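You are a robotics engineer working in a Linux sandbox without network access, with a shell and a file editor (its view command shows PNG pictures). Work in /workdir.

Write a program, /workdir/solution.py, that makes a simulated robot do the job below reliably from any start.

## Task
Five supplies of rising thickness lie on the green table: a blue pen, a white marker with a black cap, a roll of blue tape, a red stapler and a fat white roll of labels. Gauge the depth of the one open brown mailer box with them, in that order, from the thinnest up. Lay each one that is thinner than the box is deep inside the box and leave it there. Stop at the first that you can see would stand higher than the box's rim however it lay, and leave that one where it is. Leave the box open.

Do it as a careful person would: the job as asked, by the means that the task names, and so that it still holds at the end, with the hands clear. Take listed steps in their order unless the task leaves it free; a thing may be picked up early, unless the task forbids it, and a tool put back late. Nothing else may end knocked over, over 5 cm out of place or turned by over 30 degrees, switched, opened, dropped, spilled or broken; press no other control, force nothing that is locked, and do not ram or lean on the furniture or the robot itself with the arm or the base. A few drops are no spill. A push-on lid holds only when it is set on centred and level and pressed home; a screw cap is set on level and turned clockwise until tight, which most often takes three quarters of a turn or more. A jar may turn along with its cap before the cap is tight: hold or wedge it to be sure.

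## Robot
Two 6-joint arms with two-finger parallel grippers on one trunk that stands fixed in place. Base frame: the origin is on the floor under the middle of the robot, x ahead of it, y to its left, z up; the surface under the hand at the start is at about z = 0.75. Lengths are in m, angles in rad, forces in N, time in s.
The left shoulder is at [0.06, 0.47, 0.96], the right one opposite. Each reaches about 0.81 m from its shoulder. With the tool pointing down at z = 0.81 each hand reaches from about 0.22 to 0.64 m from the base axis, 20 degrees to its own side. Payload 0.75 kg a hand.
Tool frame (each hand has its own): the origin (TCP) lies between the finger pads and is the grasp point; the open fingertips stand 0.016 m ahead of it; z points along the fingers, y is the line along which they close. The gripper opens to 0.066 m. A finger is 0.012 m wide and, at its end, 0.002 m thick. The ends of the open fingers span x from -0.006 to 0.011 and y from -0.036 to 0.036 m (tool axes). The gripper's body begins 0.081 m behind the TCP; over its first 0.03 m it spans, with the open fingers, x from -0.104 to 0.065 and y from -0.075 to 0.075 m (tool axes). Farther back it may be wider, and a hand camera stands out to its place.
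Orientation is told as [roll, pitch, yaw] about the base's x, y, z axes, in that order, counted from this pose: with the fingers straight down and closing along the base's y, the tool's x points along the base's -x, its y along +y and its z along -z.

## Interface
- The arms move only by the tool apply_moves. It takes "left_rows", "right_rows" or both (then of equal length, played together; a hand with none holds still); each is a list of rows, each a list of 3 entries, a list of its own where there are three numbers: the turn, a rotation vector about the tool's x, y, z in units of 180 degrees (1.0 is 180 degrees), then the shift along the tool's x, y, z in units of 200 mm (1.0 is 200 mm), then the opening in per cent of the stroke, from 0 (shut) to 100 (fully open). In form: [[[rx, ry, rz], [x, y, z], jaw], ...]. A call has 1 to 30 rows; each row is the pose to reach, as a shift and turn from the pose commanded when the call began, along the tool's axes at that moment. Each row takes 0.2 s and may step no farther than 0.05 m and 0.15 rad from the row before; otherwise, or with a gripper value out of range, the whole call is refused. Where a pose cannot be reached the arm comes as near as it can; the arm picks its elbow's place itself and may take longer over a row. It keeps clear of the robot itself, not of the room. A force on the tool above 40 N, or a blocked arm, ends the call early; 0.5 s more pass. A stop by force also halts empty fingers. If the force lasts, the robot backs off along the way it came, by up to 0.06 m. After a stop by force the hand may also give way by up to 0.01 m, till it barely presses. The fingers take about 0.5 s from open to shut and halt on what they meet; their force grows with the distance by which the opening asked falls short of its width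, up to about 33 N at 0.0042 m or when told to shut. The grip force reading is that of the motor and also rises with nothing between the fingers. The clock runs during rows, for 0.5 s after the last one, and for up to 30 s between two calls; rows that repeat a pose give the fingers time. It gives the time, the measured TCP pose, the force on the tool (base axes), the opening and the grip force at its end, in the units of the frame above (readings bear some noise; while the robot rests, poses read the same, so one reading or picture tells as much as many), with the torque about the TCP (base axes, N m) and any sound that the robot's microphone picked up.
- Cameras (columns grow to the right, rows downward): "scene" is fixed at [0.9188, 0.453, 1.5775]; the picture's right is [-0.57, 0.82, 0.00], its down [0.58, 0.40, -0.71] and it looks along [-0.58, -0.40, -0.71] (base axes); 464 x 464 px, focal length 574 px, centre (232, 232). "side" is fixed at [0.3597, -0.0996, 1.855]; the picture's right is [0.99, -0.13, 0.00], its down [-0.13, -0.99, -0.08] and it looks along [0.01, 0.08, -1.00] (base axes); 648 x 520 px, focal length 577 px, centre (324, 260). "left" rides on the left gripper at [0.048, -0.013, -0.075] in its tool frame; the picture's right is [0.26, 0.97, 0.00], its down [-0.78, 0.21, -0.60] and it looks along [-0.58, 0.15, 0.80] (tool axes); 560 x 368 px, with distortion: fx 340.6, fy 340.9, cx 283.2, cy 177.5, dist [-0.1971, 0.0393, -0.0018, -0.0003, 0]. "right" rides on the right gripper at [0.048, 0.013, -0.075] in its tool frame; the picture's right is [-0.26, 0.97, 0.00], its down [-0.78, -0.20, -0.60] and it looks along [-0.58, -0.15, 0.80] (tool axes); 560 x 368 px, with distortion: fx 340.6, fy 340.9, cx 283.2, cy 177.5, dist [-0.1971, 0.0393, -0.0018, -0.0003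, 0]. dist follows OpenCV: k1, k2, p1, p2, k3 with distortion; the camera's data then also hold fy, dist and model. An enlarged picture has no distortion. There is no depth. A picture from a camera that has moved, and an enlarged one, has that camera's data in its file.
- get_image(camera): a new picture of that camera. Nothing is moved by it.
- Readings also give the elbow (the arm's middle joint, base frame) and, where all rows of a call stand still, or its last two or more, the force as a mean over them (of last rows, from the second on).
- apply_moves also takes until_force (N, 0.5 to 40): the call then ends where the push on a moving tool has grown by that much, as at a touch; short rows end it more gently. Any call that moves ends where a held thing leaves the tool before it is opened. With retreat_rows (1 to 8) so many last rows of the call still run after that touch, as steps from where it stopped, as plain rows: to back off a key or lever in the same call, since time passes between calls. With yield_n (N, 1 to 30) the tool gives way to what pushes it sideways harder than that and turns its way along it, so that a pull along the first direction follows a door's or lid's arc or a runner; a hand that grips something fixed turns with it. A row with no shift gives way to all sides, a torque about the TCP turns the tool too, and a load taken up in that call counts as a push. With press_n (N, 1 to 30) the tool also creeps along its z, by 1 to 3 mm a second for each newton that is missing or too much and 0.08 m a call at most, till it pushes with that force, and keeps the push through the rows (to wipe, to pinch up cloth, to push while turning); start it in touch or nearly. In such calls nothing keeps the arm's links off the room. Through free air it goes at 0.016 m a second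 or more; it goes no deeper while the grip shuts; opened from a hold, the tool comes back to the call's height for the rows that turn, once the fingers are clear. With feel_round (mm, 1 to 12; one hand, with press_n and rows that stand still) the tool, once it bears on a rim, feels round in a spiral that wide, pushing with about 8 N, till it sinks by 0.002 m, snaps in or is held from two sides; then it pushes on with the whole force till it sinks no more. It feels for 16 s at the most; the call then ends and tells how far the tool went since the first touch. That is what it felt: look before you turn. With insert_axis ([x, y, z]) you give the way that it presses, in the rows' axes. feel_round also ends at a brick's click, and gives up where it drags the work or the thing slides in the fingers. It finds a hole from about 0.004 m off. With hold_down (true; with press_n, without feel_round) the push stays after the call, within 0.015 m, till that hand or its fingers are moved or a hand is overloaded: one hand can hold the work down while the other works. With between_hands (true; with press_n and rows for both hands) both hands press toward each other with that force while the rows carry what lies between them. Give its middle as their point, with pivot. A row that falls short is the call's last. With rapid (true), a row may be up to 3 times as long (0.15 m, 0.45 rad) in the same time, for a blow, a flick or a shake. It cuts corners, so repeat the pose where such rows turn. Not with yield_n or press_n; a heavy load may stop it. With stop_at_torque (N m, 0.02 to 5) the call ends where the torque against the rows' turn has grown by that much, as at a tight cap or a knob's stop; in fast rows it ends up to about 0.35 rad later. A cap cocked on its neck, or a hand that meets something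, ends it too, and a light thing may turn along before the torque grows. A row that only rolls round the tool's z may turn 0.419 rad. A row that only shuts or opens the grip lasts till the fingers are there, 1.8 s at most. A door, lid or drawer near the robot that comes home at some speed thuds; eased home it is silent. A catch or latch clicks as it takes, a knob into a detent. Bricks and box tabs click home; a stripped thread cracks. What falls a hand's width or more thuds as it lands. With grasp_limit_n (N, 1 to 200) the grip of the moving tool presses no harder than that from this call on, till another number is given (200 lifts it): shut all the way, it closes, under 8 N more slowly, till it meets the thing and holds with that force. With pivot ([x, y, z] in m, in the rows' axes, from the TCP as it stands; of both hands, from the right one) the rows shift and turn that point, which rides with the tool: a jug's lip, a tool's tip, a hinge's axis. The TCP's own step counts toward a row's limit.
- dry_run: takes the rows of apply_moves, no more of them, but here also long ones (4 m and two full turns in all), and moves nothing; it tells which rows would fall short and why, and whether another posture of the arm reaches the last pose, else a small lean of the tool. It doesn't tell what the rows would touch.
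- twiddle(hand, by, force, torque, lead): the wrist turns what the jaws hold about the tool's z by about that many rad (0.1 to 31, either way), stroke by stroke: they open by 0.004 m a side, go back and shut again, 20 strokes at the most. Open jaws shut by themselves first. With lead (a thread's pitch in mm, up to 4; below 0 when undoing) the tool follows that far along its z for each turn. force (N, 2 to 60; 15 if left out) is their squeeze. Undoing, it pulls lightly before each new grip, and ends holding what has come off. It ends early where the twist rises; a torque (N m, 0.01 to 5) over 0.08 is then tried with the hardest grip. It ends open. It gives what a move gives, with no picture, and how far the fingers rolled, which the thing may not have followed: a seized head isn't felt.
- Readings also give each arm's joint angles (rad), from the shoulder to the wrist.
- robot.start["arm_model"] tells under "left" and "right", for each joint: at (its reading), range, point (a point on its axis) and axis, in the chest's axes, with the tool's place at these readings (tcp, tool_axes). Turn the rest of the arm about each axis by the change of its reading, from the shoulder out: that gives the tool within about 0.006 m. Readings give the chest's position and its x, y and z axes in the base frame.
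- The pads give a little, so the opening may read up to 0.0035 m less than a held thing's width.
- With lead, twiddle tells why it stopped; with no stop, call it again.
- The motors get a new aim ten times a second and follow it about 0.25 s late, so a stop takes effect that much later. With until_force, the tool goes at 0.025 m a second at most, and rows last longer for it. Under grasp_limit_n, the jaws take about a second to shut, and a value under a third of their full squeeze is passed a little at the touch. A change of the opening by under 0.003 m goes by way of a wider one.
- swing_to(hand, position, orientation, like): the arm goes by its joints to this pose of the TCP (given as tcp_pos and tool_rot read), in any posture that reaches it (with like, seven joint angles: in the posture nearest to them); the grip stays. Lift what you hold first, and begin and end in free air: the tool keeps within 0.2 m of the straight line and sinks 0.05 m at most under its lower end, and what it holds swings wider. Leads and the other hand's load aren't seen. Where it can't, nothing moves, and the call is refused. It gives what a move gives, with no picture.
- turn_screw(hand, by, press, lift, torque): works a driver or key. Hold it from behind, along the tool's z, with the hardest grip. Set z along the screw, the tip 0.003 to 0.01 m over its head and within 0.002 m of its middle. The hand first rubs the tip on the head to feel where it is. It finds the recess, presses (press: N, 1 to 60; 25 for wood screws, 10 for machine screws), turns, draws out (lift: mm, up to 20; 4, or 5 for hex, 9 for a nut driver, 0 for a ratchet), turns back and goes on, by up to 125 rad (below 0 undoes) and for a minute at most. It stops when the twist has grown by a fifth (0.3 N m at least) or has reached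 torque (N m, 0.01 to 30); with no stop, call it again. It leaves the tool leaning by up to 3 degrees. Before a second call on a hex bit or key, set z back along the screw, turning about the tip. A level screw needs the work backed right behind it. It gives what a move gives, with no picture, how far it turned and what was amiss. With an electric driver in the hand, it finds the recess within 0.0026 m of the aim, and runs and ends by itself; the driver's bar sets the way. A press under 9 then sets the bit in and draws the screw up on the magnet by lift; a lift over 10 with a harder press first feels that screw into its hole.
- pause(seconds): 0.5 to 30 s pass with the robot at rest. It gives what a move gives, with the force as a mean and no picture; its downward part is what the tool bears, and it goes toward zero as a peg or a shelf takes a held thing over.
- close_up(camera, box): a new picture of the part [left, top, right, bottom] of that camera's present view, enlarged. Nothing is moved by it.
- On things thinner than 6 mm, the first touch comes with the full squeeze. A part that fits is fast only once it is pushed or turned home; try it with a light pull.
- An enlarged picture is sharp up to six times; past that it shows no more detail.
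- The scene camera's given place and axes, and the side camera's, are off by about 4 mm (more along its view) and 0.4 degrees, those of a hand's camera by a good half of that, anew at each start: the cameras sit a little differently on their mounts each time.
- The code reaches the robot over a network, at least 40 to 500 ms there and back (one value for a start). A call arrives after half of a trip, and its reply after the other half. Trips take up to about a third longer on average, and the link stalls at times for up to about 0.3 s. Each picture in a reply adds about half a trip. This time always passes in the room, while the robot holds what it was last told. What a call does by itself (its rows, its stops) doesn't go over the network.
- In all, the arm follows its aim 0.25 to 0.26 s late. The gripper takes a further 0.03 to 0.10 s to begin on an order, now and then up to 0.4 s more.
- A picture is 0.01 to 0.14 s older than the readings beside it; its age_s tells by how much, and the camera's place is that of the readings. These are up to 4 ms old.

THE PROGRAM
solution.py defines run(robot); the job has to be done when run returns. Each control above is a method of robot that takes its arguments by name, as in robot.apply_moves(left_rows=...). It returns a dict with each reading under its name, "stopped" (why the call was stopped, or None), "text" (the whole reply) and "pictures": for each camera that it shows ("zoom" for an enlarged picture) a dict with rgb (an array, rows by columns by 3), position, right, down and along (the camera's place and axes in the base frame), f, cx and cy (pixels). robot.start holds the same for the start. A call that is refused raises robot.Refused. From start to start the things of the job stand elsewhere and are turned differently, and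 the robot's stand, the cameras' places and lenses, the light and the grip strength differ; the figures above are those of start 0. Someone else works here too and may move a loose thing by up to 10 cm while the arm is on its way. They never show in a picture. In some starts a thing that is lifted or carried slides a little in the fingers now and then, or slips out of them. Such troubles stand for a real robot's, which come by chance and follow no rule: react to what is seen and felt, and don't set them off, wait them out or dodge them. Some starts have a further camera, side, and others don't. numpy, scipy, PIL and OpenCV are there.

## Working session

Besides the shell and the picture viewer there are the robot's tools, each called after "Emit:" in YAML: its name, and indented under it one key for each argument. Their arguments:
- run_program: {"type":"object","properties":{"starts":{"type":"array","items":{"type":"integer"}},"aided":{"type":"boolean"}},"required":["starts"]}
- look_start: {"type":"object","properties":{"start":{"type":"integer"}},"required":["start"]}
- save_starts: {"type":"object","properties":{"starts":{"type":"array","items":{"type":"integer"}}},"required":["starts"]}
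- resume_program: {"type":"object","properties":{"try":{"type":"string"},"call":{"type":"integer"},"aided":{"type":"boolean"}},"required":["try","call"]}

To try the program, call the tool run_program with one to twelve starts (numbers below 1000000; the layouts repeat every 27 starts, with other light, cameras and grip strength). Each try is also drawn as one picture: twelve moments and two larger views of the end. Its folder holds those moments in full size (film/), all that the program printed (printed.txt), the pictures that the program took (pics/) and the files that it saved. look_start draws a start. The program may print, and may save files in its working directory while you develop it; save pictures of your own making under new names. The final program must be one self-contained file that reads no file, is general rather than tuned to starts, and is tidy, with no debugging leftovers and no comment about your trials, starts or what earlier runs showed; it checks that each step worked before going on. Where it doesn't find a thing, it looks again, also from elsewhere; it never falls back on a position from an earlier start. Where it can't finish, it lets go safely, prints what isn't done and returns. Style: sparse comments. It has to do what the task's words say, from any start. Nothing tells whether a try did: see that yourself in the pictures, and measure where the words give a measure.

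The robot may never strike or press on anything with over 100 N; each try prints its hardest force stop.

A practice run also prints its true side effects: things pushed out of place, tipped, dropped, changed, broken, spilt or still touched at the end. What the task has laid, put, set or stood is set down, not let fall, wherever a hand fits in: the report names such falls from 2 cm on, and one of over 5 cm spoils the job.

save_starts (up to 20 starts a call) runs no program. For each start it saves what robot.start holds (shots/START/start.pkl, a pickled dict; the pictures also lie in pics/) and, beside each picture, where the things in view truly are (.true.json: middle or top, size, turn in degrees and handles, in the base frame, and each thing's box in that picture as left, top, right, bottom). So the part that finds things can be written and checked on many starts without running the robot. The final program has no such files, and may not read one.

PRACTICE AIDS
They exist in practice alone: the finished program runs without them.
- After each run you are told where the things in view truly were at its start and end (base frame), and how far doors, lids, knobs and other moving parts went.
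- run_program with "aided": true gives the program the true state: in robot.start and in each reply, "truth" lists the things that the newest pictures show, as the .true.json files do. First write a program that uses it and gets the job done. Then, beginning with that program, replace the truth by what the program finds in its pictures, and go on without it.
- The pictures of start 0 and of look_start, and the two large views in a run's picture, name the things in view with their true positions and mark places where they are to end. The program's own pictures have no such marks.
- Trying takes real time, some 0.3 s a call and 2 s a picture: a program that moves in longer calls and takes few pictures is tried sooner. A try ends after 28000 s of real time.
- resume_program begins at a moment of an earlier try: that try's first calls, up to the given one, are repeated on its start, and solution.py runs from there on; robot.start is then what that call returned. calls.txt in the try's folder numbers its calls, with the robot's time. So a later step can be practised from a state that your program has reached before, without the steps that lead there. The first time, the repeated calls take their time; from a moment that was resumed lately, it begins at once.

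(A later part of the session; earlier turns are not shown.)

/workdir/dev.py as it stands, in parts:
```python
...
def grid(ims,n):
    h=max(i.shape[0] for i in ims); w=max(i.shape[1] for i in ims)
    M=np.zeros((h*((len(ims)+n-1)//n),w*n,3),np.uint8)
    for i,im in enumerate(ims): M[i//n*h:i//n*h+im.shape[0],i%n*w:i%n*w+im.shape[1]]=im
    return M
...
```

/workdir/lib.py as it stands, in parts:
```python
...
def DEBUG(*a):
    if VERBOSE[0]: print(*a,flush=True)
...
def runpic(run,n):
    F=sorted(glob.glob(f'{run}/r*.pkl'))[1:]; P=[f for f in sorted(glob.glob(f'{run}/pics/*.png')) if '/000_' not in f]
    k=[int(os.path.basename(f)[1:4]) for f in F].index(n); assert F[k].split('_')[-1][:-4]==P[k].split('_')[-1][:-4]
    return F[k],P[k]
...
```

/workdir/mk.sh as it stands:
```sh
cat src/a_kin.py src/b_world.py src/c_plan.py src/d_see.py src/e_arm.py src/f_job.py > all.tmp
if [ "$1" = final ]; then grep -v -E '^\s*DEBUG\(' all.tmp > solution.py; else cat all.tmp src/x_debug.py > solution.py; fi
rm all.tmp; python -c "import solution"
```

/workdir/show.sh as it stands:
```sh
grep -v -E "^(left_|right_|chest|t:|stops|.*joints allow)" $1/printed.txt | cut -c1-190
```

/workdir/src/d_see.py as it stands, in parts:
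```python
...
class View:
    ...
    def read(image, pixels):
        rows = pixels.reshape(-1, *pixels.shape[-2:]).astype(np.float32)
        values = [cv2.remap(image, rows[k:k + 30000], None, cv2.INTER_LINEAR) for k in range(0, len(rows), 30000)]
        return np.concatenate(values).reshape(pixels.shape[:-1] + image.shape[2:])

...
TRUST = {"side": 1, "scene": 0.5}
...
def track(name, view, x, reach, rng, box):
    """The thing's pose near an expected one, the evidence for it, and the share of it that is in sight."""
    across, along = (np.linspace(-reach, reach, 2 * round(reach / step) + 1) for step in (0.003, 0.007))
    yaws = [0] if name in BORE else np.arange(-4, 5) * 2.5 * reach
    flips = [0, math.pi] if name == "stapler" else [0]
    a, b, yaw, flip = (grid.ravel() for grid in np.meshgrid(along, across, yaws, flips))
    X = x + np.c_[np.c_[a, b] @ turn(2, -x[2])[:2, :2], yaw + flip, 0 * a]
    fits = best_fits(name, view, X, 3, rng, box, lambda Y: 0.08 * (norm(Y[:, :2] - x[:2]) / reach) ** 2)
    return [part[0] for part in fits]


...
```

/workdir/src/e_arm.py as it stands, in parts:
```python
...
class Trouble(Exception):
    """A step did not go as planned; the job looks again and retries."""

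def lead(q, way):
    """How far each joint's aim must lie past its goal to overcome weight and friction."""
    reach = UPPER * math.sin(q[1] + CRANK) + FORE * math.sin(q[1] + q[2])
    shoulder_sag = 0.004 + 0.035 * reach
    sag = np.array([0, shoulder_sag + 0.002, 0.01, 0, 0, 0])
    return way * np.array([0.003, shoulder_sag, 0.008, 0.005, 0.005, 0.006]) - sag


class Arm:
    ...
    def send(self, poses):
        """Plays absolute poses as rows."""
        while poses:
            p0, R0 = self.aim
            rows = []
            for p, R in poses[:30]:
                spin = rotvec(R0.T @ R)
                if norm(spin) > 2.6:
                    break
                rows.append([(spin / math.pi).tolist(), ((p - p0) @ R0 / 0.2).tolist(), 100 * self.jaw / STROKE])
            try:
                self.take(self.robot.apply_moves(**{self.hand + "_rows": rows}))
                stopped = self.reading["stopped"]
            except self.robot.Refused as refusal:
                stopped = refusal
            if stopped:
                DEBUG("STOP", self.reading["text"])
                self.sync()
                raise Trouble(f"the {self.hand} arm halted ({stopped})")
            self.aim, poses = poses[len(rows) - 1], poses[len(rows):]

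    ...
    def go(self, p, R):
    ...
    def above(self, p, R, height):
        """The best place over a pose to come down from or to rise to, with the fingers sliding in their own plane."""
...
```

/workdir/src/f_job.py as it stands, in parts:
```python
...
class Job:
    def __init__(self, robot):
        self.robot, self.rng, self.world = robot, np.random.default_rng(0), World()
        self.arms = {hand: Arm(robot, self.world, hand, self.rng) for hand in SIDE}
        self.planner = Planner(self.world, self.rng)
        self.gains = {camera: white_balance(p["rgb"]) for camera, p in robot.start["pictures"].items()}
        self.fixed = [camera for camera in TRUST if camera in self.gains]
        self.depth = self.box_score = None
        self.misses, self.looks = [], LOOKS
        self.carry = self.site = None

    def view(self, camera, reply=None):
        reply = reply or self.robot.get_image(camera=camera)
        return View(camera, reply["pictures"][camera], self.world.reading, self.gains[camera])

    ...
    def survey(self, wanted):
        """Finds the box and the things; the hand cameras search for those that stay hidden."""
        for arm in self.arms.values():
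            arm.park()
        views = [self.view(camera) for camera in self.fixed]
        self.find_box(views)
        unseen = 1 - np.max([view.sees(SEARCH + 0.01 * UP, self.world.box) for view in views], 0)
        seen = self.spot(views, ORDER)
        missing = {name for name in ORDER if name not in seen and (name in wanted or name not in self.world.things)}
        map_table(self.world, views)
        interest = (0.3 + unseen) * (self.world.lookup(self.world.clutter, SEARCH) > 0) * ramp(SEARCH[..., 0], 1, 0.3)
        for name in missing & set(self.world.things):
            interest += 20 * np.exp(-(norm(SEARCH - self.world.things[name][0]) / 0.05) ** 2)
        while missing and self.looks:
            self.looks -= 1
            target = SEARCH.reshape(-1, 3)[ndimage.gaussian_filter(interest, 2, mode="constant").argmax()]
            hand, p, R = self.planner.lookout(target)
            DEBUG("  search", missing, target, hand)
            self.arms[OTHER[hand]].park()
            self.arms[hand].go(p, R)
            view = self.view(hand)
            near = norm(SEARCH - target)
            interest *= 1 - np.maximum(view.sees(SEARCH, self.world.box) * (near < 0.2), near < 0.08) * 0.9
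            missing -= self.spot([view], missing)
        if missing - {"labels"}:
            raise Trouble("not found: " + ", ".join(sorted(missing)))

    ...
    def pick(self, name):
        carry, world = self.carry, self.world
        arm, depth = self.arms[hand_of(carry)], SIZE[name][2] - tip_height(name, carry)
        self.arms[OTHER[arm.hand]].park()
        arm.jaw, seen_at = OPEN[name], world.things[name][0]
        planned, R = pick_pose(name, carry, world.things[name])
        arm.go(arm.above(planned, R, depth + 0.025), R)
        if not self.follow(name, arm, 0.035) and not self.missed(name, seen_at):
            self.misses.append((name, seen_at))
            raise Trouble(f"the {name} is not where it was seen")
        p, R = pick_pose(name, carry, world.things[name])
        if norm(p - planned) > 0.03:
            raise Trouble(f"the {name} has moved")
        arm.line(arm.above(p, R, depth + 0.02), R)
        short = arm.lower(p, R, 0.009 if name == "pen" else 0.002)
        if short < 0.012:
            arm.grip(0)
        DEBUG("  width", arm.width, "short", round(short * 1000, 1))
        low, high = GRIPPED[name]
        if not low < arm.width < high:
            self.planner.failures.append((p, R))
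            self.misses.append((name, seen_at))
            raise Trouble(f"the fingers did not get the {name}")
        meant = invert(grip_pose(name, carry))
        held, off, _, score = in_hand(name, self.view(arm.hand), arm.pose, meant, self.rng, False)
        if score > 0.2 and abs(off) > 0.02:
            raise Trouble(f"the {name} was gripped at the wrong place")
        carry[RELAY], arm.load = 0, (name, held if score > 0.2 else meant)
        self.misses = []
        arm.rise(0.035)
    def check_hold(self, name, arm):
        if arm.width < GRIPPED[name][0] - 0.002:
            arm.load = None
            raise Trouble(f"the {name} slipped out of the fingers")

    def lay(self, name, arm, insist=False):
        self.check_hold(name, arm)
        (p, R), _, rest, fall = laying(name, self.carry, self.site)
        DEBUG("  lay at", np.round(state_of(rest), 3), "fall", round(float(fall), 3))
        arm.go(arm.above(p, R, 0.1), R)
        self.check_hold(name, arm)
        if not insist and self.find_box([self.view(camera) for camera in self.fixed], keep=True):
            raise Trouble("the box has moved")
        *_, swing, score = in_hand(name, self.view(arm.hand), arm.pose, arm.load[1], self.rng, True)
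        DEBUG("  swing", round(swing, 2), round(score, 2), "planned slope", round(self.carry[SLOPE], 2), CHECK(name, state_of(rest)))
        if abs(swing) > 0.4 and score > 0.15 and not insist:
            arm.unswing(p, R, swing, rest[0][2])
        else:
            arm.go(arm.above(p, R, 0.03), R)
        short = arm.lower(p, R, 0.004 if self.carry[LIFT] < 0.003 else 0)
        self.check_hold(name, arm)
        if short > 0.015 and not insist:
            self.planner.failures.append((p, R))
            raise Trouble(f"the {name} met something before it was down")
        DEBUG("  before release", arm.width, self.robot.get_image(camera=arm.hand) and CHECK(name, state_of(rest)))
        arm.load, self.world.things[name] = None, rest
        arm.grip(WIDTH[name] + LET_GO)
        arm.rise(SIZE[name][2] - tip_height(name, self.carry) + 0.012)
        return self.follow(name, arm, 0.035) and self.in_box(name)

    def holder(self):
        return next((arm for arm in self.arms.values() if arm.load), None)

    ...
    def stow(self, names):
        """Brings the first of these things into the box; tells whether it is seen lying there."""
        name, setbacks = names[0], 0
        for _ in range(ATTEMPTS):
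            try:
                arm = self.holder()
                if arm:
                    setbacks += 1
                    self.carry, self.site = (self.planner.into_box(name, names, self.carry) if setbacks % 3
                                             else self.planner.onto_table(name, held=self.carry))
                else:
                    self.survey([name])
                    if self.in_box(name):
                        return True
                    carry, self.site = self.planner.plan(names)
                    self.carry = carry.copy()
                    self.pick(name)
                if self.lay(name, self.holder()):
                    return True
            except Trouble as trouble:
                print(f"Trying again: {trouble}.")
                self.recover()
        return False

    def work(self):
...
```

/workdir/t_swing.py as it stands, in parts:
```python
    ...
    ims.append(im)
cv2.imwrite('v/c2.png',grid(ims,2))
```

View /workdir/runs/012_start0/film.png

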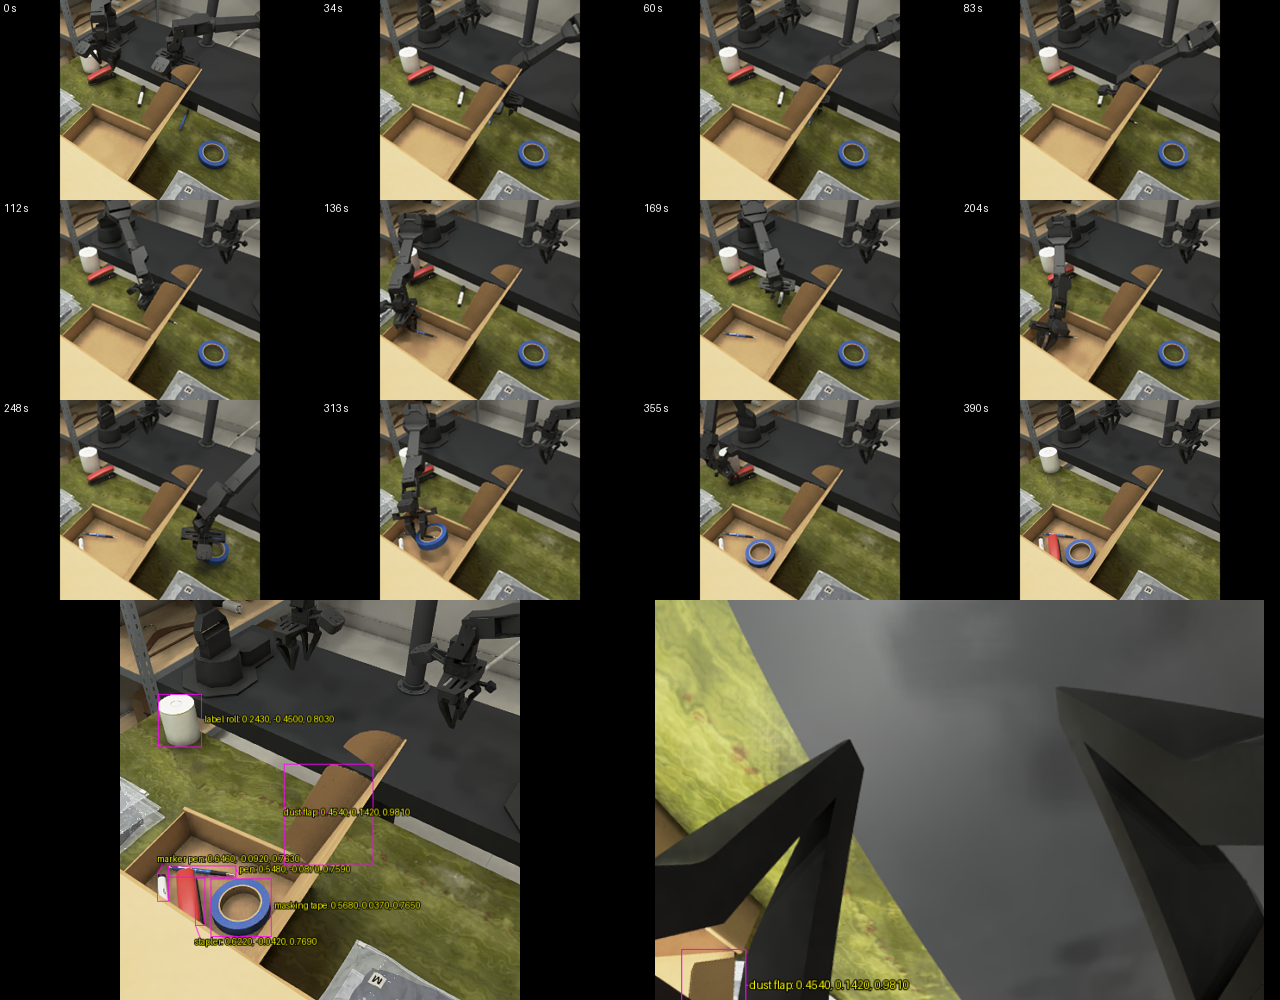

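```bash
cd /workdir && for s in 0 1 2 4; do echo == $s; sh show.sh runs/012_start$s | grep -E "Trying|swing|before release|in hand|width|follow|=====" | cut -c1-110; done; cat > v_pics.py <<'E'
from lib import *
ims=[]
for a in sys.argv[1:]:
    run,n=a.split(':'); f,g=runpic('runs/'+run,int(n)); im=cv2.imread(g); im=cv2.resize(im,(460,int(460*im.shape[0]/im.shape[1])),interpolation=cv2.INTER_AREA); cv2.putText(im,a,(4,14),0,.5,(255,0,255),1); ims.append(im)
cv2.imwrite('v/c2.png',grid(ims,3))
E
python v_pics.py 012_start0:196 012_start0:201 012_start1:197 012_start1:202 012_start2:219 012_start2:224 012_start4:174 012_start4:179 012_start4:108 012_start4:76 012_start4:85 012_start4:90
```

```text
== 0
===== pen
  follow pen [ -3.8 -27.8 -20.6  -0.1] -0.08 0.18 | err [-11.  22.] -29 tilt 72 z [0.749, 0.763]
Trying again: the pen is not where it was seen.
  follow pen [-1.3  0.3  2.7  1.1] 0.6 0.86 | err [-2. -7.] 3 tilt 72 z [0.749, 0.763]
  width 0.0089 short 0.3
   in hand [-0.56  0.3  -1.81 -0.    0.02] [0.21 0.25 0.43 0.43 0.4  0.41 0.73 0.73 0.72 0.72 0.35 0.32 0.25 0
   in hand [ 0.03  0.47 -0.66  0.04 -0.  ] [0.24 0.25 0.16 0.2  0.32 0.58 0.6  0.7  0.72 0.34 0.28 0.03 0.04 0
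  swing 0.04 0.72 planned slope 0.0 | err [-4. -8.] 2 tilt 18 z [0.845, 0.868]
  before release 0.0089 | err [-5. -7.] 2 tilt 18 z [0.75, 0.765]
  follow pen [ 1.9 -2.   0.   0.8] 0.85 0.86 | err [-3. -9.] 2 tilt 18 z [0.749, 0.762]
  follow pen [ 1.8  1.3 -0.8 -3.9] 0.57 0.57 | err [ 0. -6.] -1 tilt 18 z [0.749, 0.762]
  width 0.0086 short -0.5
   in hand [-1.74 -1.26 -0.78  0.01  0.02] [-0.06 -0.05  0.16 -0.03  0.2   0.22  0.22  0.22  0.21  0.21  0.17 
   in hand [-2.29 -0.39 -1.07 -0.15 -0.01] [0.05 0.06 0.   0.17 0.26 0.25 0.28 0.27 0.24 0.2  0.24 0.14 0.07 0
  swing -0.15 0.28 planned slope 0.19 | err [-0. -1.] 0 tilt 59 z [0.845, 0.896]
  before release 0.0086 | err [-1.  0.] -1 tilt 61 z [0.747, 0.791]
  follow pen [ 0.4 -3.9 -3.1 -0.4] 0.26 0.57 | err [-2. -2.] -4 tilt 54 z [0.751, 0.767]
===== marker
  follow marker [-13.6   0.6  -1.8  -0.2] 0.59 0.71 | err [-11.  -7.] -2 tilt 0 z [0.75, 0.768]
  width 0.0154 short 3.6
   in hand [12.23 -1.46 -3.94 -0.   -0.  ] [-0.05  0.    0.01  0.01  0.25  0.26  0.26  0.25  0.25  0.25  0.26 
   in hand [-0.29 -0.16 -0.14  0.07 -0.  ] [ 0.05  0.06  0.06  0.06  0.05  0.06  0.11  0.14  0.14  0.09  0.03 
  swing 0.07 0.14 planned slope -0.09 | err [ 61. -41.] -2 tilt 29 z [0.851, 0.889]
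  before release 0.0153 | err [10.  6.] -2 tilt 29 z [0.753, 0.79]
  follow marker [  0.5 -10.8  -0.9  -5.9] 0.24 0.46 | err [11. -6.] -3 tilt 36 z [0.749, 0.776]
===== tape
  follow tape [ 0.3  2.8  0.  -1.9] 0.7 0.7 | err [ 1. -4.] 0 tilt 0 z [0.75, 0.775]
  width 0.0152 short 0.5
   in hand [ 2.72 -0.79 -0.14 -0.01  0.03] [-0.09 -0.09 -0.06  0.32  0.29  0.29  0.31  0.32  0.33  0.32  0.32 
   in hand [-1.42  0.29  0.37 -0.02  0.  ] [-0.09  0.02  0.06  0.09  0.14  0.26  0.33  0.33  0.33  0.21  0.12 
  swing -0.02 0.33 planned slope 0.0 | err [-4. -6.] 0 tilt 2 z [0.845, 0.876]
  before release 0.0151 | err [-4. -3.] 0 tilt 1 z [0.751, 0.777]
  follow tape [ 0.7 -4.1  0.   0.6] 0.53 0.53 | err [-3. -7.] 0 tilt 0 z [0.75, 0.775]
  follow tape [-1.   1.7  0.  -1.6] 0.46 0.47 | err [-2. -5.] 0 tilt 0 z [0.75, 0.775]
  width 0.0171 short 0.1
   in hand [ 2.99 -2.96 -1.48 -0.    0.  ] [-0.1  -0.1  -0.09  0.11  0.21  0.21  0.21  0.21  0.21  0.21  0.21 
   in hand [ 0.3  -0.34 -1.   -0.05 -0.01] [0.04 0.04 0.02 0.08 0.12 0.14 0.14 0.22 0.16 0.03 0.04 0.04 0.05 0
  swing -0.05 0.22 planned slope 0.15 | err [-4. 10.] 0 tilt 15 z [0.841, 0.902]
  before release 0.016 | err [ 6. -3.] 0 tilt 15 z [0.748, 0.811]
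  follow tape [ 0.5  2.9 -0.   1.2] 0.25 0.34 | err [ 6. -3.] 0 tilt 0 z [0.753, 0.778]
===== stapler
  follow stapler [ 0.5 13.4 -1.6  4.6] 0.38 0.74 | err [3. 4.] 0 tilt 0 z [0.75, 0.782]
  width 0.0317 short -1.3
   in hand [-8.31 -0.77 -2.5  -0.02  0.03] [ 0.05  0.06  0.07  0.12  0.13  0.12  0.12  0.14  0.1   0.11 -0.1  
   in hand [-1.96 -0.78 -1.37 -0.08  0.01] [-0.04 -0.04 -0.02 -0.02 -0.03 -0.08  0.15  0.15  0.14 -0.03 -0.02 
  swing -0.08 0.15 planned slope -0.08 | err [ 2. -2.] 1 tilt 6 z [0.851, 0.895]
  before release 0.0318 | err [ 6. -4.] -0 tilt 6 z [0.752, 0.797]
  follow stapler [  6.9  11.  177.7   8.8] 0.6 0.7 | err [13.  8.] 178 tilt 0 z [0.753, 0.785]
== 1
===== pen
  follow pen [-2.1  4.4 -0.   3.7] 0.69 1.0 | err [-2.  3.] -0 tilt 0 z [0.75, 0.76]
  width 0.0086 short 4.1
   in hand [-1.33  4.36 -0.11  0.    0.02] [ 0.03  0.06  0.06  0.09  0.39  0.41  0.39  0.4   0.44  0.44  0.39 
   in hand [ 3.02 -1.04 -1.28  0.02  0.01] [-0.01  0.01  0.02  0.07  0.09  0.23  0.53  0.51  0.53  0.29  0.2  
  swing 0.02 0.53 planned slope -0.18 | err [ 42. -73.] 0 tilt 41 z [0.845, 0.879]
  before release 0.0086 | err [-2.  4.] 0 tilt 40 z [0.748, 0.776]
  follow pen [ 0.2  0.4 -1.3 -2. ] 0.76 0.86 | err [-1.  5.] -1 tilt 36 z [0.75, 0.765]
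===== marker
  follow marker [-30.6 -17.9  18.9  -3.1] -0.11 0.27 | err [-107.  -13.] 19 tilt 144 z [0.745, 0.773]
Trying again: the marker is not where it was seen.
  follow marker [-1.7  1.5 -1.8  6.1] 0.55 0.82 | err [-3. -0.] 0 tilt 144 z [0.745, 0.773]
  width 0.0166 short 0.5
   in hand [ 1.12  0.78 -0.59  0.   -0.01] [-0.12 -0.1  -0.06  0.16  0.16  0.17  0.19  0.2   0.2   0.2   0.2  
   in hand [ 2.7   0.67  3.19 -0.06 -0.  ] [ 0.04  0.05  0.01 -0.05 -0.04 -0.06  0.03  0.06  0.05 -0.07 -0.13 
  swing -0.06 0.06 planned slope 0.0 | err [-1. -5.] 1 tilt 124 z [0.843, 0.876]
  before release 0.0166 | err [-2. -5.] 1 tilt 125 z [0.746, 0.777]
  follow marker [5.9 1.8 1.3 5.7] 0.24 0.77 | err [ 4. -3.] 2 tilt 126 z [0.745, 0.774]
  follow marker [-1.6 10.6  0.3  2.3] 0.45 0.59 | err [-1.  6.] 0 tilt 126 z [0.745, 0.774]
  width 0.0166 short 2.1
   in hand [ 7.59  2.74 -1.65  0.01  0.03] [-0.23 -0.1  -0.08  0.04  0.15  0.1   0.2   0.23  0.22  0.23  0.14 
   in hand [ 0.12  0.24 -0.2  -0.07 -0.01] [-0.08  0.01  0.04  0.05  0.08  0.08  0.17  0.16  0.1   0.1   0.1  
  swing -0.07 0.17 planned slope -0.23 | err [ 15. -47.] 1 tilt 153 z [0.844, 0.898]
  before release 0.0166 | err [7. 4.] 1 tilt 152 z [0.753, 0.807]
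  follow marker [-0.1  3.9 -3.7 -1.9] 0.18 0.24 | err [3. 8.] -3 tilt 144 z [0.748, 0.776]
===== tape
  follow tape [-0.7 -6.9  0.   2.9] 0.55 0.58 | err [-3. -9.] 0 tilt 0 z [0.75, 0.775]
  width 0.0159 short 0.4
   in hand [ 6.08 -3.07  0.49 -0.01 -0.  ] [-0.17 -0.14 -0.15  0.06  0.16  0.21  0.21  0.21  0.2   0.21  0.21 
   in hand [-0.75  0.54 -0.79 -0.1   0.  ] [-0.13  0.05  0.08  0.1   0.11  0.14  0.28  0.28  0.2   0.17  0.1  
  swing -0.1 0.28 planned slope 0.0 | err [-8. -5.] 0 tilt 1 z [0.847, 0.874]
  before release 0.0155 | err [-9. -5.] 0 tilt 1 z [0.75, 0.776]
  follow tape [12.5  1.1 -0.   4.4] 0.43 0.43 | err [ 4. -4.] 0 tilt 0 z [0.75, 0.775]
  follow tape [-5.8  8.2  0.   4.8] 0.37 0.39 | err [-6.  5.] 0 tilt 0 z [0.75, 0.775]
  width 0.0174 short 3.0
   in hand [-0.51  0.56 -0.17 -0.   -0.06] [-0.08 -0.07  0.03  0.18  0.19  0.18  0.18  0.18  0.18  0.19  0.18 
   in hand [ 0.34 -0.12  0.57 -0.03 -0.  ] [0.04 0.04 0.03 0.04 0.05 0.08 0.09 0.15 0.15 0.09 0.04 0.05 0.05 0
  swing -0.03 0.15 planned slope 0.2 | err [-1.  7.] 0 tilt 13 z [0.845, 0.895]
  before release 0.0174 | err [-2.  4.] 0 tilt 13 z [0.751, 0.804]
  follow tape [8.1 6.5 0.  0.1] 0.33 0.37 | err [ 4. 11.] 0 tilt 0 z [0.753, 0.778]
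===== stapler
  follow stapler [ -9.9  12.9 179.6   8.9] 0.41 0.59 | err [-8.  5.] 180 tilt 0 z [0.75, 0.782]
Trying again: the place is out of the right arm's reach.
  follow stapler [-8.8  9.8 -1.6 -2.1] 0.35 0.67 | err [-7.  2.] -1 tilt 0 z [0.75, 0.782]
  width 0.0326 short -2.8
   in hand [-2.23  3.65 -1.64  0.01  0.04] [0.03 0.   0.07 0.04 0.07 0.07 0.09 0.08 0.08 0.06 0.08 0.05 0.04 0
   in hand [ 3.2   0.76 -1.21 -0.11 -0.01] [-0.15 -0.1  -0.1  -0.08  0.03  0.05  0.07  0.06  0.03 -0.05 -0.06 
  swing -0.11 0.07 planned slope -0.14 | err [-2. -6.] -2 tilt 9 z [0.849, 0.902]
  before release 0.0324 | err [-2.  5.] -1 tilt 9 z [0.752, 0.804]
  follow stapler [-1.7 -4.6  4.6 -1.5] 0.34 0.63 | err [-4.  0.] 2 tilt 0 z [0.753, 0.785]
== 2
===== pen
  follow pen [ 4.3 -6.4 -1.9  0.3] 0.85 0.86 | err [-0. -6.] -2 tilt 0 z [0.75, 0.76]
  width 0.0087 short 1.1
   in hand [-0.04 -2.29  1.2   0.01  0.01] [0.17 0.38 0.41 0.41 0.42 0.75 0.75 0.75 0.71 0.76 0.71 0.29 0.29 0
   in hand [-0.02  0.1  -1.47  0.04 -0.  ] [0.12 0.26 0.18 0.35 0.38 0.55 0.77 0.77 0.76 0.69 0.3  0.11 0.13 0
  swing 0.04 0.77 planned slope 0.0 | err [5. 0.] -3 tilt 2 z [0.847, 0.863]
  before release 0.0087 | err [2. 0.] -4 tilt 0 z [0.75, 0.76]
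  follow pen [ 2.5 -3.9  1.1  1.4] 0.85 0.86 | err [ 5. -3.] -2 tilt 0 z [0.75, 0.76]
  follow pen [-4.9 -4.9 -2.5 -4.1] 0.54 0.61 | err [-8. -4.] -3 tilt 0 z [0.75, 0.76]
  width 0.0086 short -0.8
   in hand [ 0.26 -2.25  2.09  0.01  0.  ] [-0.06  0.01  0.13  0.3   0.3   0.3   0.32  0.34  0.31  0.32  0.3  
   in hand [-0.82 -0.01 -1.39  0.07  0.  ] [-0.01  0.02  0.04  0.1   0.22  0.31  0.41  0.42  0.41  0.34  0.13 
  swing 0.07 0.42 planned slope -0.24 | err [48. 42.] -2 tilt 35 z [0.842, 0.883]
  before release 0.0086 | err [ -2. -12.] -3 tilt 35 z [0.747, 0.789]
  follow pen [11.9 -5.3  1.7 -1.4] 0.5 0.57 | err [  9. -16.] -1 tilt 36 z [0.75, 0.765]
===== marker
  follow marker [ 5.6  6.9 -0.3  2.6] 0.65 0.84 | err [1. 7.] -1 tilt 0 z [0.75, 0.768]
  width 0.0156 short 2.8
   in hand [ 4.76  1.81  0.08 -0.01 -0.  ] [-0.12  0.01 -0.08 -0.07  0.26  0.37  0.36  0.36  0.37  0.37  0.34 
   in hand [-2.67  0.65  0.44  0.07 -0.01] [ 0.03  0.06  0.07  0.09  0.07  0.14  0.16  0.2   0.21  0.06  0.05 
  swing 0.07 0.21 planned slope 0.0 | err [-1. -1.] -0 tilt 5 z [0.849, 0.874]
  before release 0.0155 | err [-1.  2.] -0 tilt 2 z [0.75, 0.768]
  follow marker [ 0.6 12.2  0.1 -2. ] 0.57 0.66 | err [-1. 15.] -0 tilt 0 z [0.75, 0.768]
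  follow marker [-1.7 -5.3 -3.1  1.1] 0.57 0.63 | err [-5. -3.] -3 tilt 0 z [0.75, 0.768]
  width 0.0152 short 2.0
   in hand [ 1.17 -2.16  0.17  0.   -0.01] [-0.14 -0.16 -0.03 -0.03  0.13  0.18  0.24  0.24  0.23  0.23  0.22 
   in hand [-4.09  0.33 -1.48  0.26  0.02] [-0.12 -0.07 -0.07 -0.07 -0.08 -0.09  0.01  0.03  0.03  0.04 -0.02 
  swing 0.26 0.04 planned slope -0.15 | err [-2. -5.] -1 tilt 36 z [0.841, 0.882]
  before release 0.0151 | err [-2. -9.] -2 tilt 35 z [0.748, 0.789]
  follow marker [ 9.9 -3.2  2.4  2.5] 0.39 0.55 | err [  6. -11.] -0 tilt 36 z [0.748, 0.775]
===== tape
  follow tape [13.3 -4.5  0.   3. ] 0.43 0.43 | err [ 9. -0.] 0 tilt 0 z [0.75, 0.775]
  width 0.019 short 3.3
   in hand [-0.96 -0.84  1.44 -0.02  0.02] [-0.08 -0.07 -0.04  0.19  0.19  0.18  0.19  0.19  0.19  0.18  0.19 
   in hand [-2.21 -0.52  4.03 -0.05 -0.  ] [0.03 0.04 0.03 0.02 0.05 0.08 0.22 0.22 0.18 0.07 0.07 0.07 0.07 0
  swing -0.05 0.22 planned slope -0.07 | err [-15. -23.] 0 tilt 14 z [0.846, 0.901]
  before release 0.0188 | err [-5. -6.] 0 tilt 14 z [0.752, 0.806]
  follow tape [ 2.7 -5.3  0.  -4.5] 0.34 0.38 | err [-2. -9.] 0 tilt 0 z [0.753, 0.778]
===== stapler
  follow stapler [ 15.8   6.1 179.5  10.3] 0.51 0.6 | err [11.  6.] 179 tilt 0 z [0.75, 0.782]
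  width 0.0377 short 0.2
   in hand [ 1.39  0.08 -0.31 -0.   -0.  ] [ 0.01  0.04 -0.01  0.04  0.04  0.05  0.04  0.06  0.06  0.06  0.04 
   in hand [-2.09  0.23 -0.83  0.33  0.  ] [ 0.06  0.08  0.08  0.08  0.04  0.03  0.05  0.27  0.27  0.28  0.27 
  swing 0.33 0.28 planned slope 0.0 | err [-4. -6.] 178 tilt 10 z [0.834, 0.892]
  before release 0.0371 | err [-5. -5.] 179 tilt 1 z [0.751, 0.784]
  follow stapler [  1.   19.  181.1   4.9] 0.56 0.63 | err [-4. 13.] -0 tilt 0 z [0.75, 0.782]
  follow stapler [-1.2 -6.6  1.1  8.7] 0.4 0.61 | err [-4. -6.] 179 tilt 0 z [0.75, 0.782]
  width 0.0322 short -1.8
   in hand [-8.66 -1.82  1.34 -0.01 -0.03] [ 0.15  0.06  0.12  0.21  0.21  0.21  0.2   0.19  0.2   0.2   0.15 
   in hand [-1.61  0.5  -1.88 -0.1   0.  ] [-0.08  0.01  0.01  0.    0.02  0.04  0.29  0.29  0.29 -0.01 -0.05 
  swing -0.1 0.29 planned slope -0.03 | err [ 1. -5.] -180 tilt 6 z [0.849, 0.885]
  before release 0.0322 | err [ 3. -9.] 179 tilt 6 z [0.753, 0.79]
  follow stapler [ 9.4 -4.5  1.   4.7] 0.38 0.62 | err [ 12. -15.] 180 tilt 0 z [0.753, 0.785]
== 4
===== pen
  follow pen [ 2.4  2.5 -4.6 -3. ] 0.63 0.63 | err [3. 0.] -5 tilt 0 z [0.75, 0.76]
  width 0.0085 short -0.8
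   in hand [-5.8   1.61  2.62  0.01 -0.02] [0.12 0.33 0.22 0.41 0.41 0.69 0.73 0.71 0.68 0.48 0.4  0.29 0.29 0
   in hand [-0.45  0.09  1.02  0.03 -0.  ] [0.06 0.06 0.05 0.35 0.34 0.59 0.77 0.77 0.77 0.7  0.4  0.18 0.15 0
  swing 0.03 0.77 planned slope -0.1 | err [ 8. -1.] -2 tilt 21 z [0.848, 0.866]
  before release 0.0089 | err [ 8. -4.] -3 tilt 23 z [0.751, 0.765]
  follow pen [-3.3 -1.6  1.4 -3.3] 0.79 0.79 | err [ 4. -0.] -1 tilt 54 z [0.749, 0.765]
===== marker
  follow marker [11.8 -5.  -2.8  0.9] 0.32 0.5 | err [ 13. -10.] -4 tilt 0 z [0.75, 0.768]
  width 0.0159 short 3.0
   in hand [10.3   1.89 -0.99  0.    0.  ] [-0.16 -0.13 -0.14  0.07  0.09  0.09  0.19  0.23  0.22  0.23  0.22 
   in hand [ 1.53  0.52 -0.35  0.07 -0.  ] [-0.07 -0.04 -0.02 -0.01 -0.02  0.    0.11  0.11  0.1   0.09  0.12 
  swing 0.07 0.13 planned slope 0.14 | err [-16. -72.] -7 tilt 39 z [0.844, 0.896]
  before release 0.0159 | err [  4. -10.] -7 tilt 38 z [0.747, 0.794]
  follow marker [-11.7   6.5   0.3  -3.6] 0.12 0.38 | err [-10.  -3.] -7 tilt 36 z [0.748, 0.775]
===== tape
  follow tape [20.4  0.6  0.   7.6] 0.56 0.68 | err [20. -3.] 0 tilt 0 z [0.75, 0.775]
  width 0.0184 short 7.2
   in hand [ 1.07 -0.3  -0.56 -0.02 -0.02] [-0.07 -0.07 -0.01 -0.01  0.2   0.19  0.22  0.2   0.2   0.18  0.19 
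   in hand [-0.71  0.13  0.25 -0.03 -0.01] [-0.02  0.02  0.02  0.04  0.06  0.24  0.24  0.24  0.25  0.11  0.11 
  swing -0.03 0.25 planned slope 0.08 | err [17.  0.] 0 tilt 15 z [0.846, 0.907]
  before release 0.0183 | err [ -5. -18.] 0 tilt 16 z [0.749, 0.811]
  follow tape [-1.7 10.6  0.   0.6] 0.28 0.52 | err [-9. -7.] 0 tilt 0 z [0.753, 0.778]
===== stapler
  follow stapler [ 12.6   5.3 182.5   4.3] 0.38 0.63 | err [11.  0.] -178 tilt 0 z [0.75, 0.782]
Trying again: the place is out of the right arm's reach.
  follow stapler [ 12.8   5.6 182.4   5.1] 0.4 0.63 | err [11.  1.] -178 tilt 0 z [0.75, 0.782]
Trying again: the place is out of the right arm's reach.
  follow stapler [  9.9   4.7 182.2   7.4] 0.47 0.6 | err [ 9. -0.] -178 tilt 0 z [0.75, 0.782]
Trying again: the place is out of the right arm's reach.
  follow stapler [ 10.    4.9 181.8   7.7] 0.49 0.6 | err [9. 0.] -179 tilt 0 z [0.75, 0.782]
Trying again: the place is out of the right arm's reach.
  follow stapler [  9.2   3.8 182.5   8.3] 0.47 0.6 | err [ 8. -1.] -178 tilt 0 z [0.75, 0.782]
Trying again: the place is out of the right arm's reach.
  follow stapler [  8.6   4.3 181.7   8.8] 0.53 0.59 | err [ 7. -1.] -179 tilt 0 z [0.75, 0.782]
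Trying again: the place is out of the right arm's reach.
  follow stapler [ 11.3   5.2 182.6   5.8] 0.43 0.63 | err [10.  0.] -178 tilt 0 z [0.75, 0.782]
Trying again: the place is out of the right arm's reach.
  follow stapler [  9.2   4.5 182.    7.8] 0.48 0.6 | err [ 8. -1.] -178 tilt 0 z [0.75, 0.782]
Trying again: the place is out of the right arm's reach.
  follow stapler [ 11.1   4.9 182.2   5.7] 0.41 0.6 | err [10. -0.] -178 tilt 0 z [0.75, 0.782]
Trying again: the place is out of the right arm's reach.
  follow stapler [  8.9   4.2 181.8   8.7] 0.53 0.6 | err [ 8. -1.] -179 tilt 0 z [0.75, 0.782]
Trying again: the place is out of the right arm's reach.
  follow stapler [  8.9   4.1 182.2   9.2] 0.54 0.6 | err [ 7. -1.] -178 tilt 0 z [0.75, 0.782]
Trying again: the place is out of the right arm's reach.
  follow stapler [-2.8 -2.   4.   6.4] 0.49 0.56 | err [-4. -7.] 3 tilt 0 z [0.75, 0.782]
  width 0.0374 short 0.7
   in hand [ 8.65 -1.55  0.96 -0.    0.02] [0.03 0.05 0.05 0.05 0.06 0.09 0.08 0.1  0.11 0.1  0.08 0.09 0.06 0
   in hand [1.7  0.01 0.79 0.08 0.  ] [ 0.01  0.01  0.03  0.03  0.05  0.05  0.1   0.1   0.11  0.11 -0.08 -0.18
  swing 0.08 0.11 planned slope 0.0 | err [-2.  0.] 2 tilt 1 z [0.844, 0.879]
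  before release 0.03 | err [-0. -4.] 3 tilt 2 z [0.75, 0.783]
  follow stapler [-4.  -2.7 -0.1  7.3] 0.52 0.56 | err [-3. -7.] 3 tilt 0 z [0.75, 0.782]
```

View /workdir/v/c2.png

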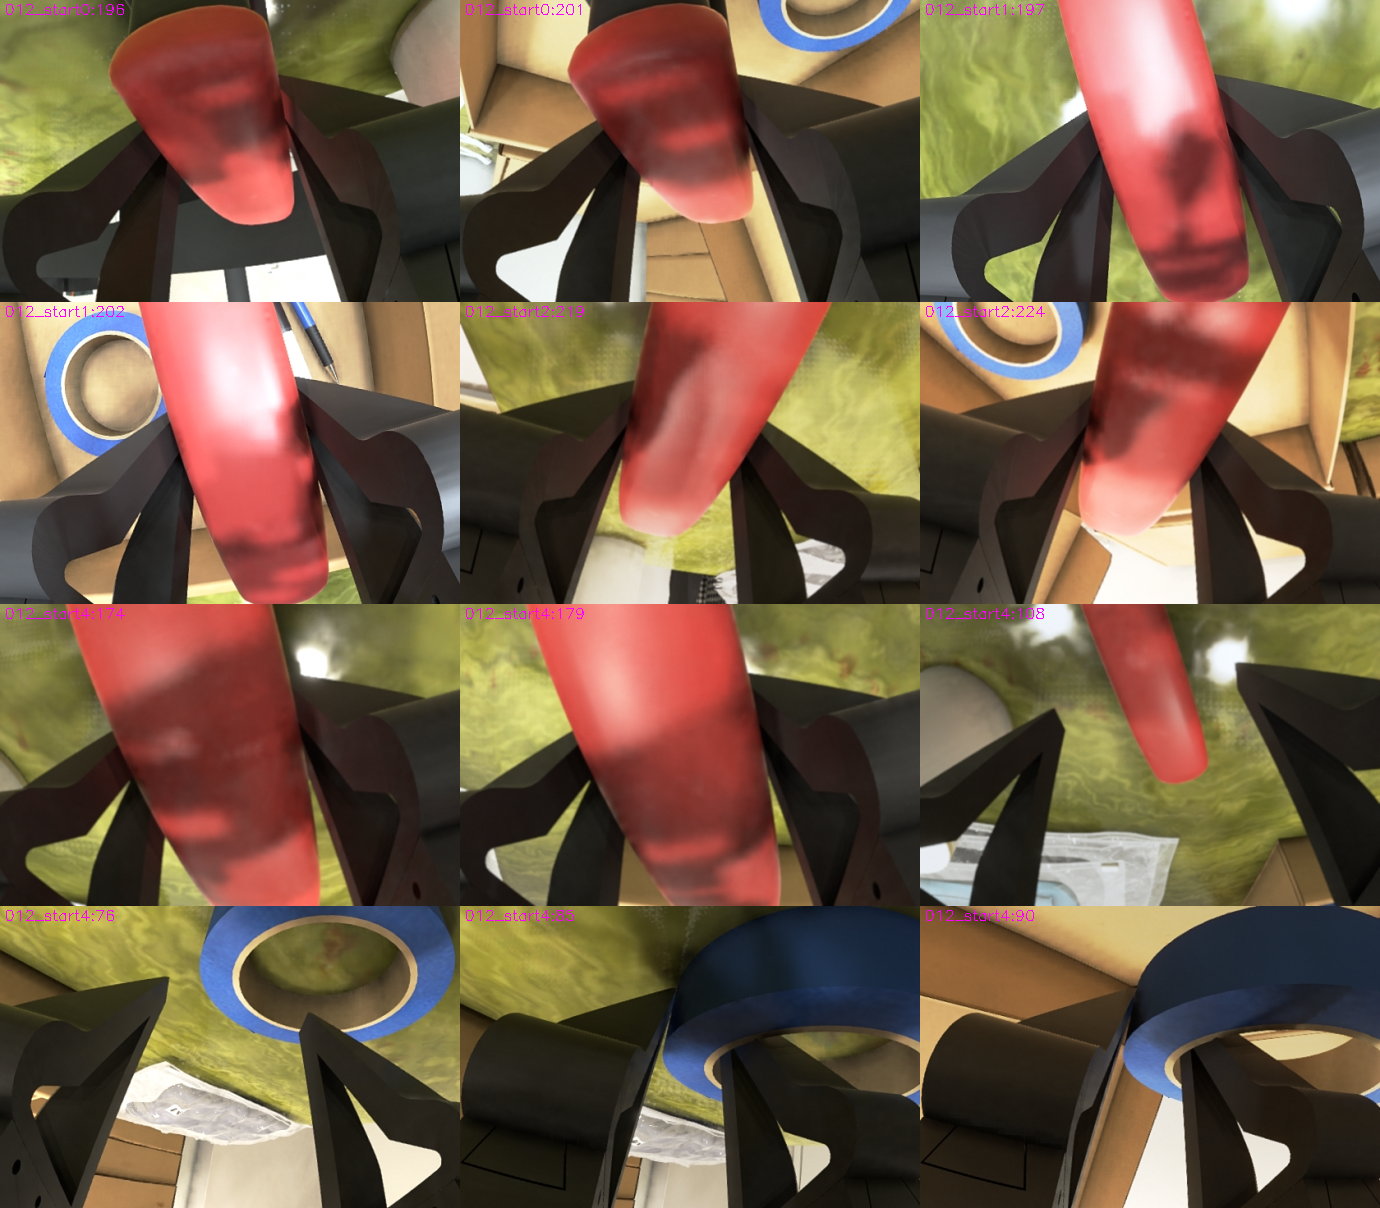

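```bash
cd /workdir && python - <<'E'
p='src/d_see.py'; s=open(p).read()
s=s.replace('''flips = [0, math.pi] if name == "stapler" else [0]''','''flips = [0, math.pi] if name == "stapler" and view.camera in TRUST else [0]''')
open(p,'w').write(s)
p='src/f_job.py'; s=open(p).read()
s=s.replace('''        arm.go(arm.above(planned, R, depth + 0.025), R)
''','''        self.trying = planned, R
        arm.go(arm.above(planned, R, depth + 0.025), R)
''')
s=s.replace('''            self.planner.failures.append((p, R))
''','')
s=s.replace('''        DEBUG("  lay at"''','''        self.trying = p, R
        DEBUG("  lay at"''')
s=s.replace('''        self.carry = self.site = None
''','''        self.carry = self.site = self.trying = None
''')
s=s.replace('''                print(f"Trying again: {trouble}.")
''','''                print(f"Trying again: {trouble}.")
                if self.trying and trouble.by_pose:
                    self.planner.failures.append(self.trying)
''')
s=s.replace('''            try:
                arm = self.holder()
                if arm:
                    setbacks''','''            try:
                arm, self.trying = self.holder(), None
                if arm:
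                    setbacks''')
s=s.replace("if self.trying and trouble.by_pose:","if self.trying and not isinstance(trouble, Change):")
for t in ('f"the {name} is not where it was seen"','f"the {name} has moved"','f"the {name} slipped out of the fingers"','"the box has moved"'):
    assert 'raise Trouble('+t in s
    s=s.replace('raise Trouble('+t,'raise Change('+t)
open(p,'w').write(s)
p='src/e_arm.py'; s=open(p).read()
s=s.replace('''def lead(''','''class Change(Trouble):
    """Something is no longer where it was; the pose that was tried is not to blame."""


def lead(''',1)
s=s.replace('''                raise Trouble(f"the {self.hand} arm halted ({stopped})")''','''                raise (Change if "left the tool" in str(stopped) else Trouble)(f"the {self.hand} arm halted ({stopped})")''')
open(p,'w').write(s)
E
sh mk.sh; cat > brief.sh <<'E'
for d in "$@"; do echo "== $d"; grep -E "Trying|Done|Not done|Traceback|Error|unswing" $d/printed.txt | cut -c1-150; grep -E "^  swing" $d/printed.txt | awk '{ if ($2>0.25 || $2<-0.25) print }'; grep "^go" $d/printed.txt | tr -d '[]' | awk '{ if (m=="" || $4<m) m=$4 } END {print "min room", m}'; done
E
```

```text
(no output)
```

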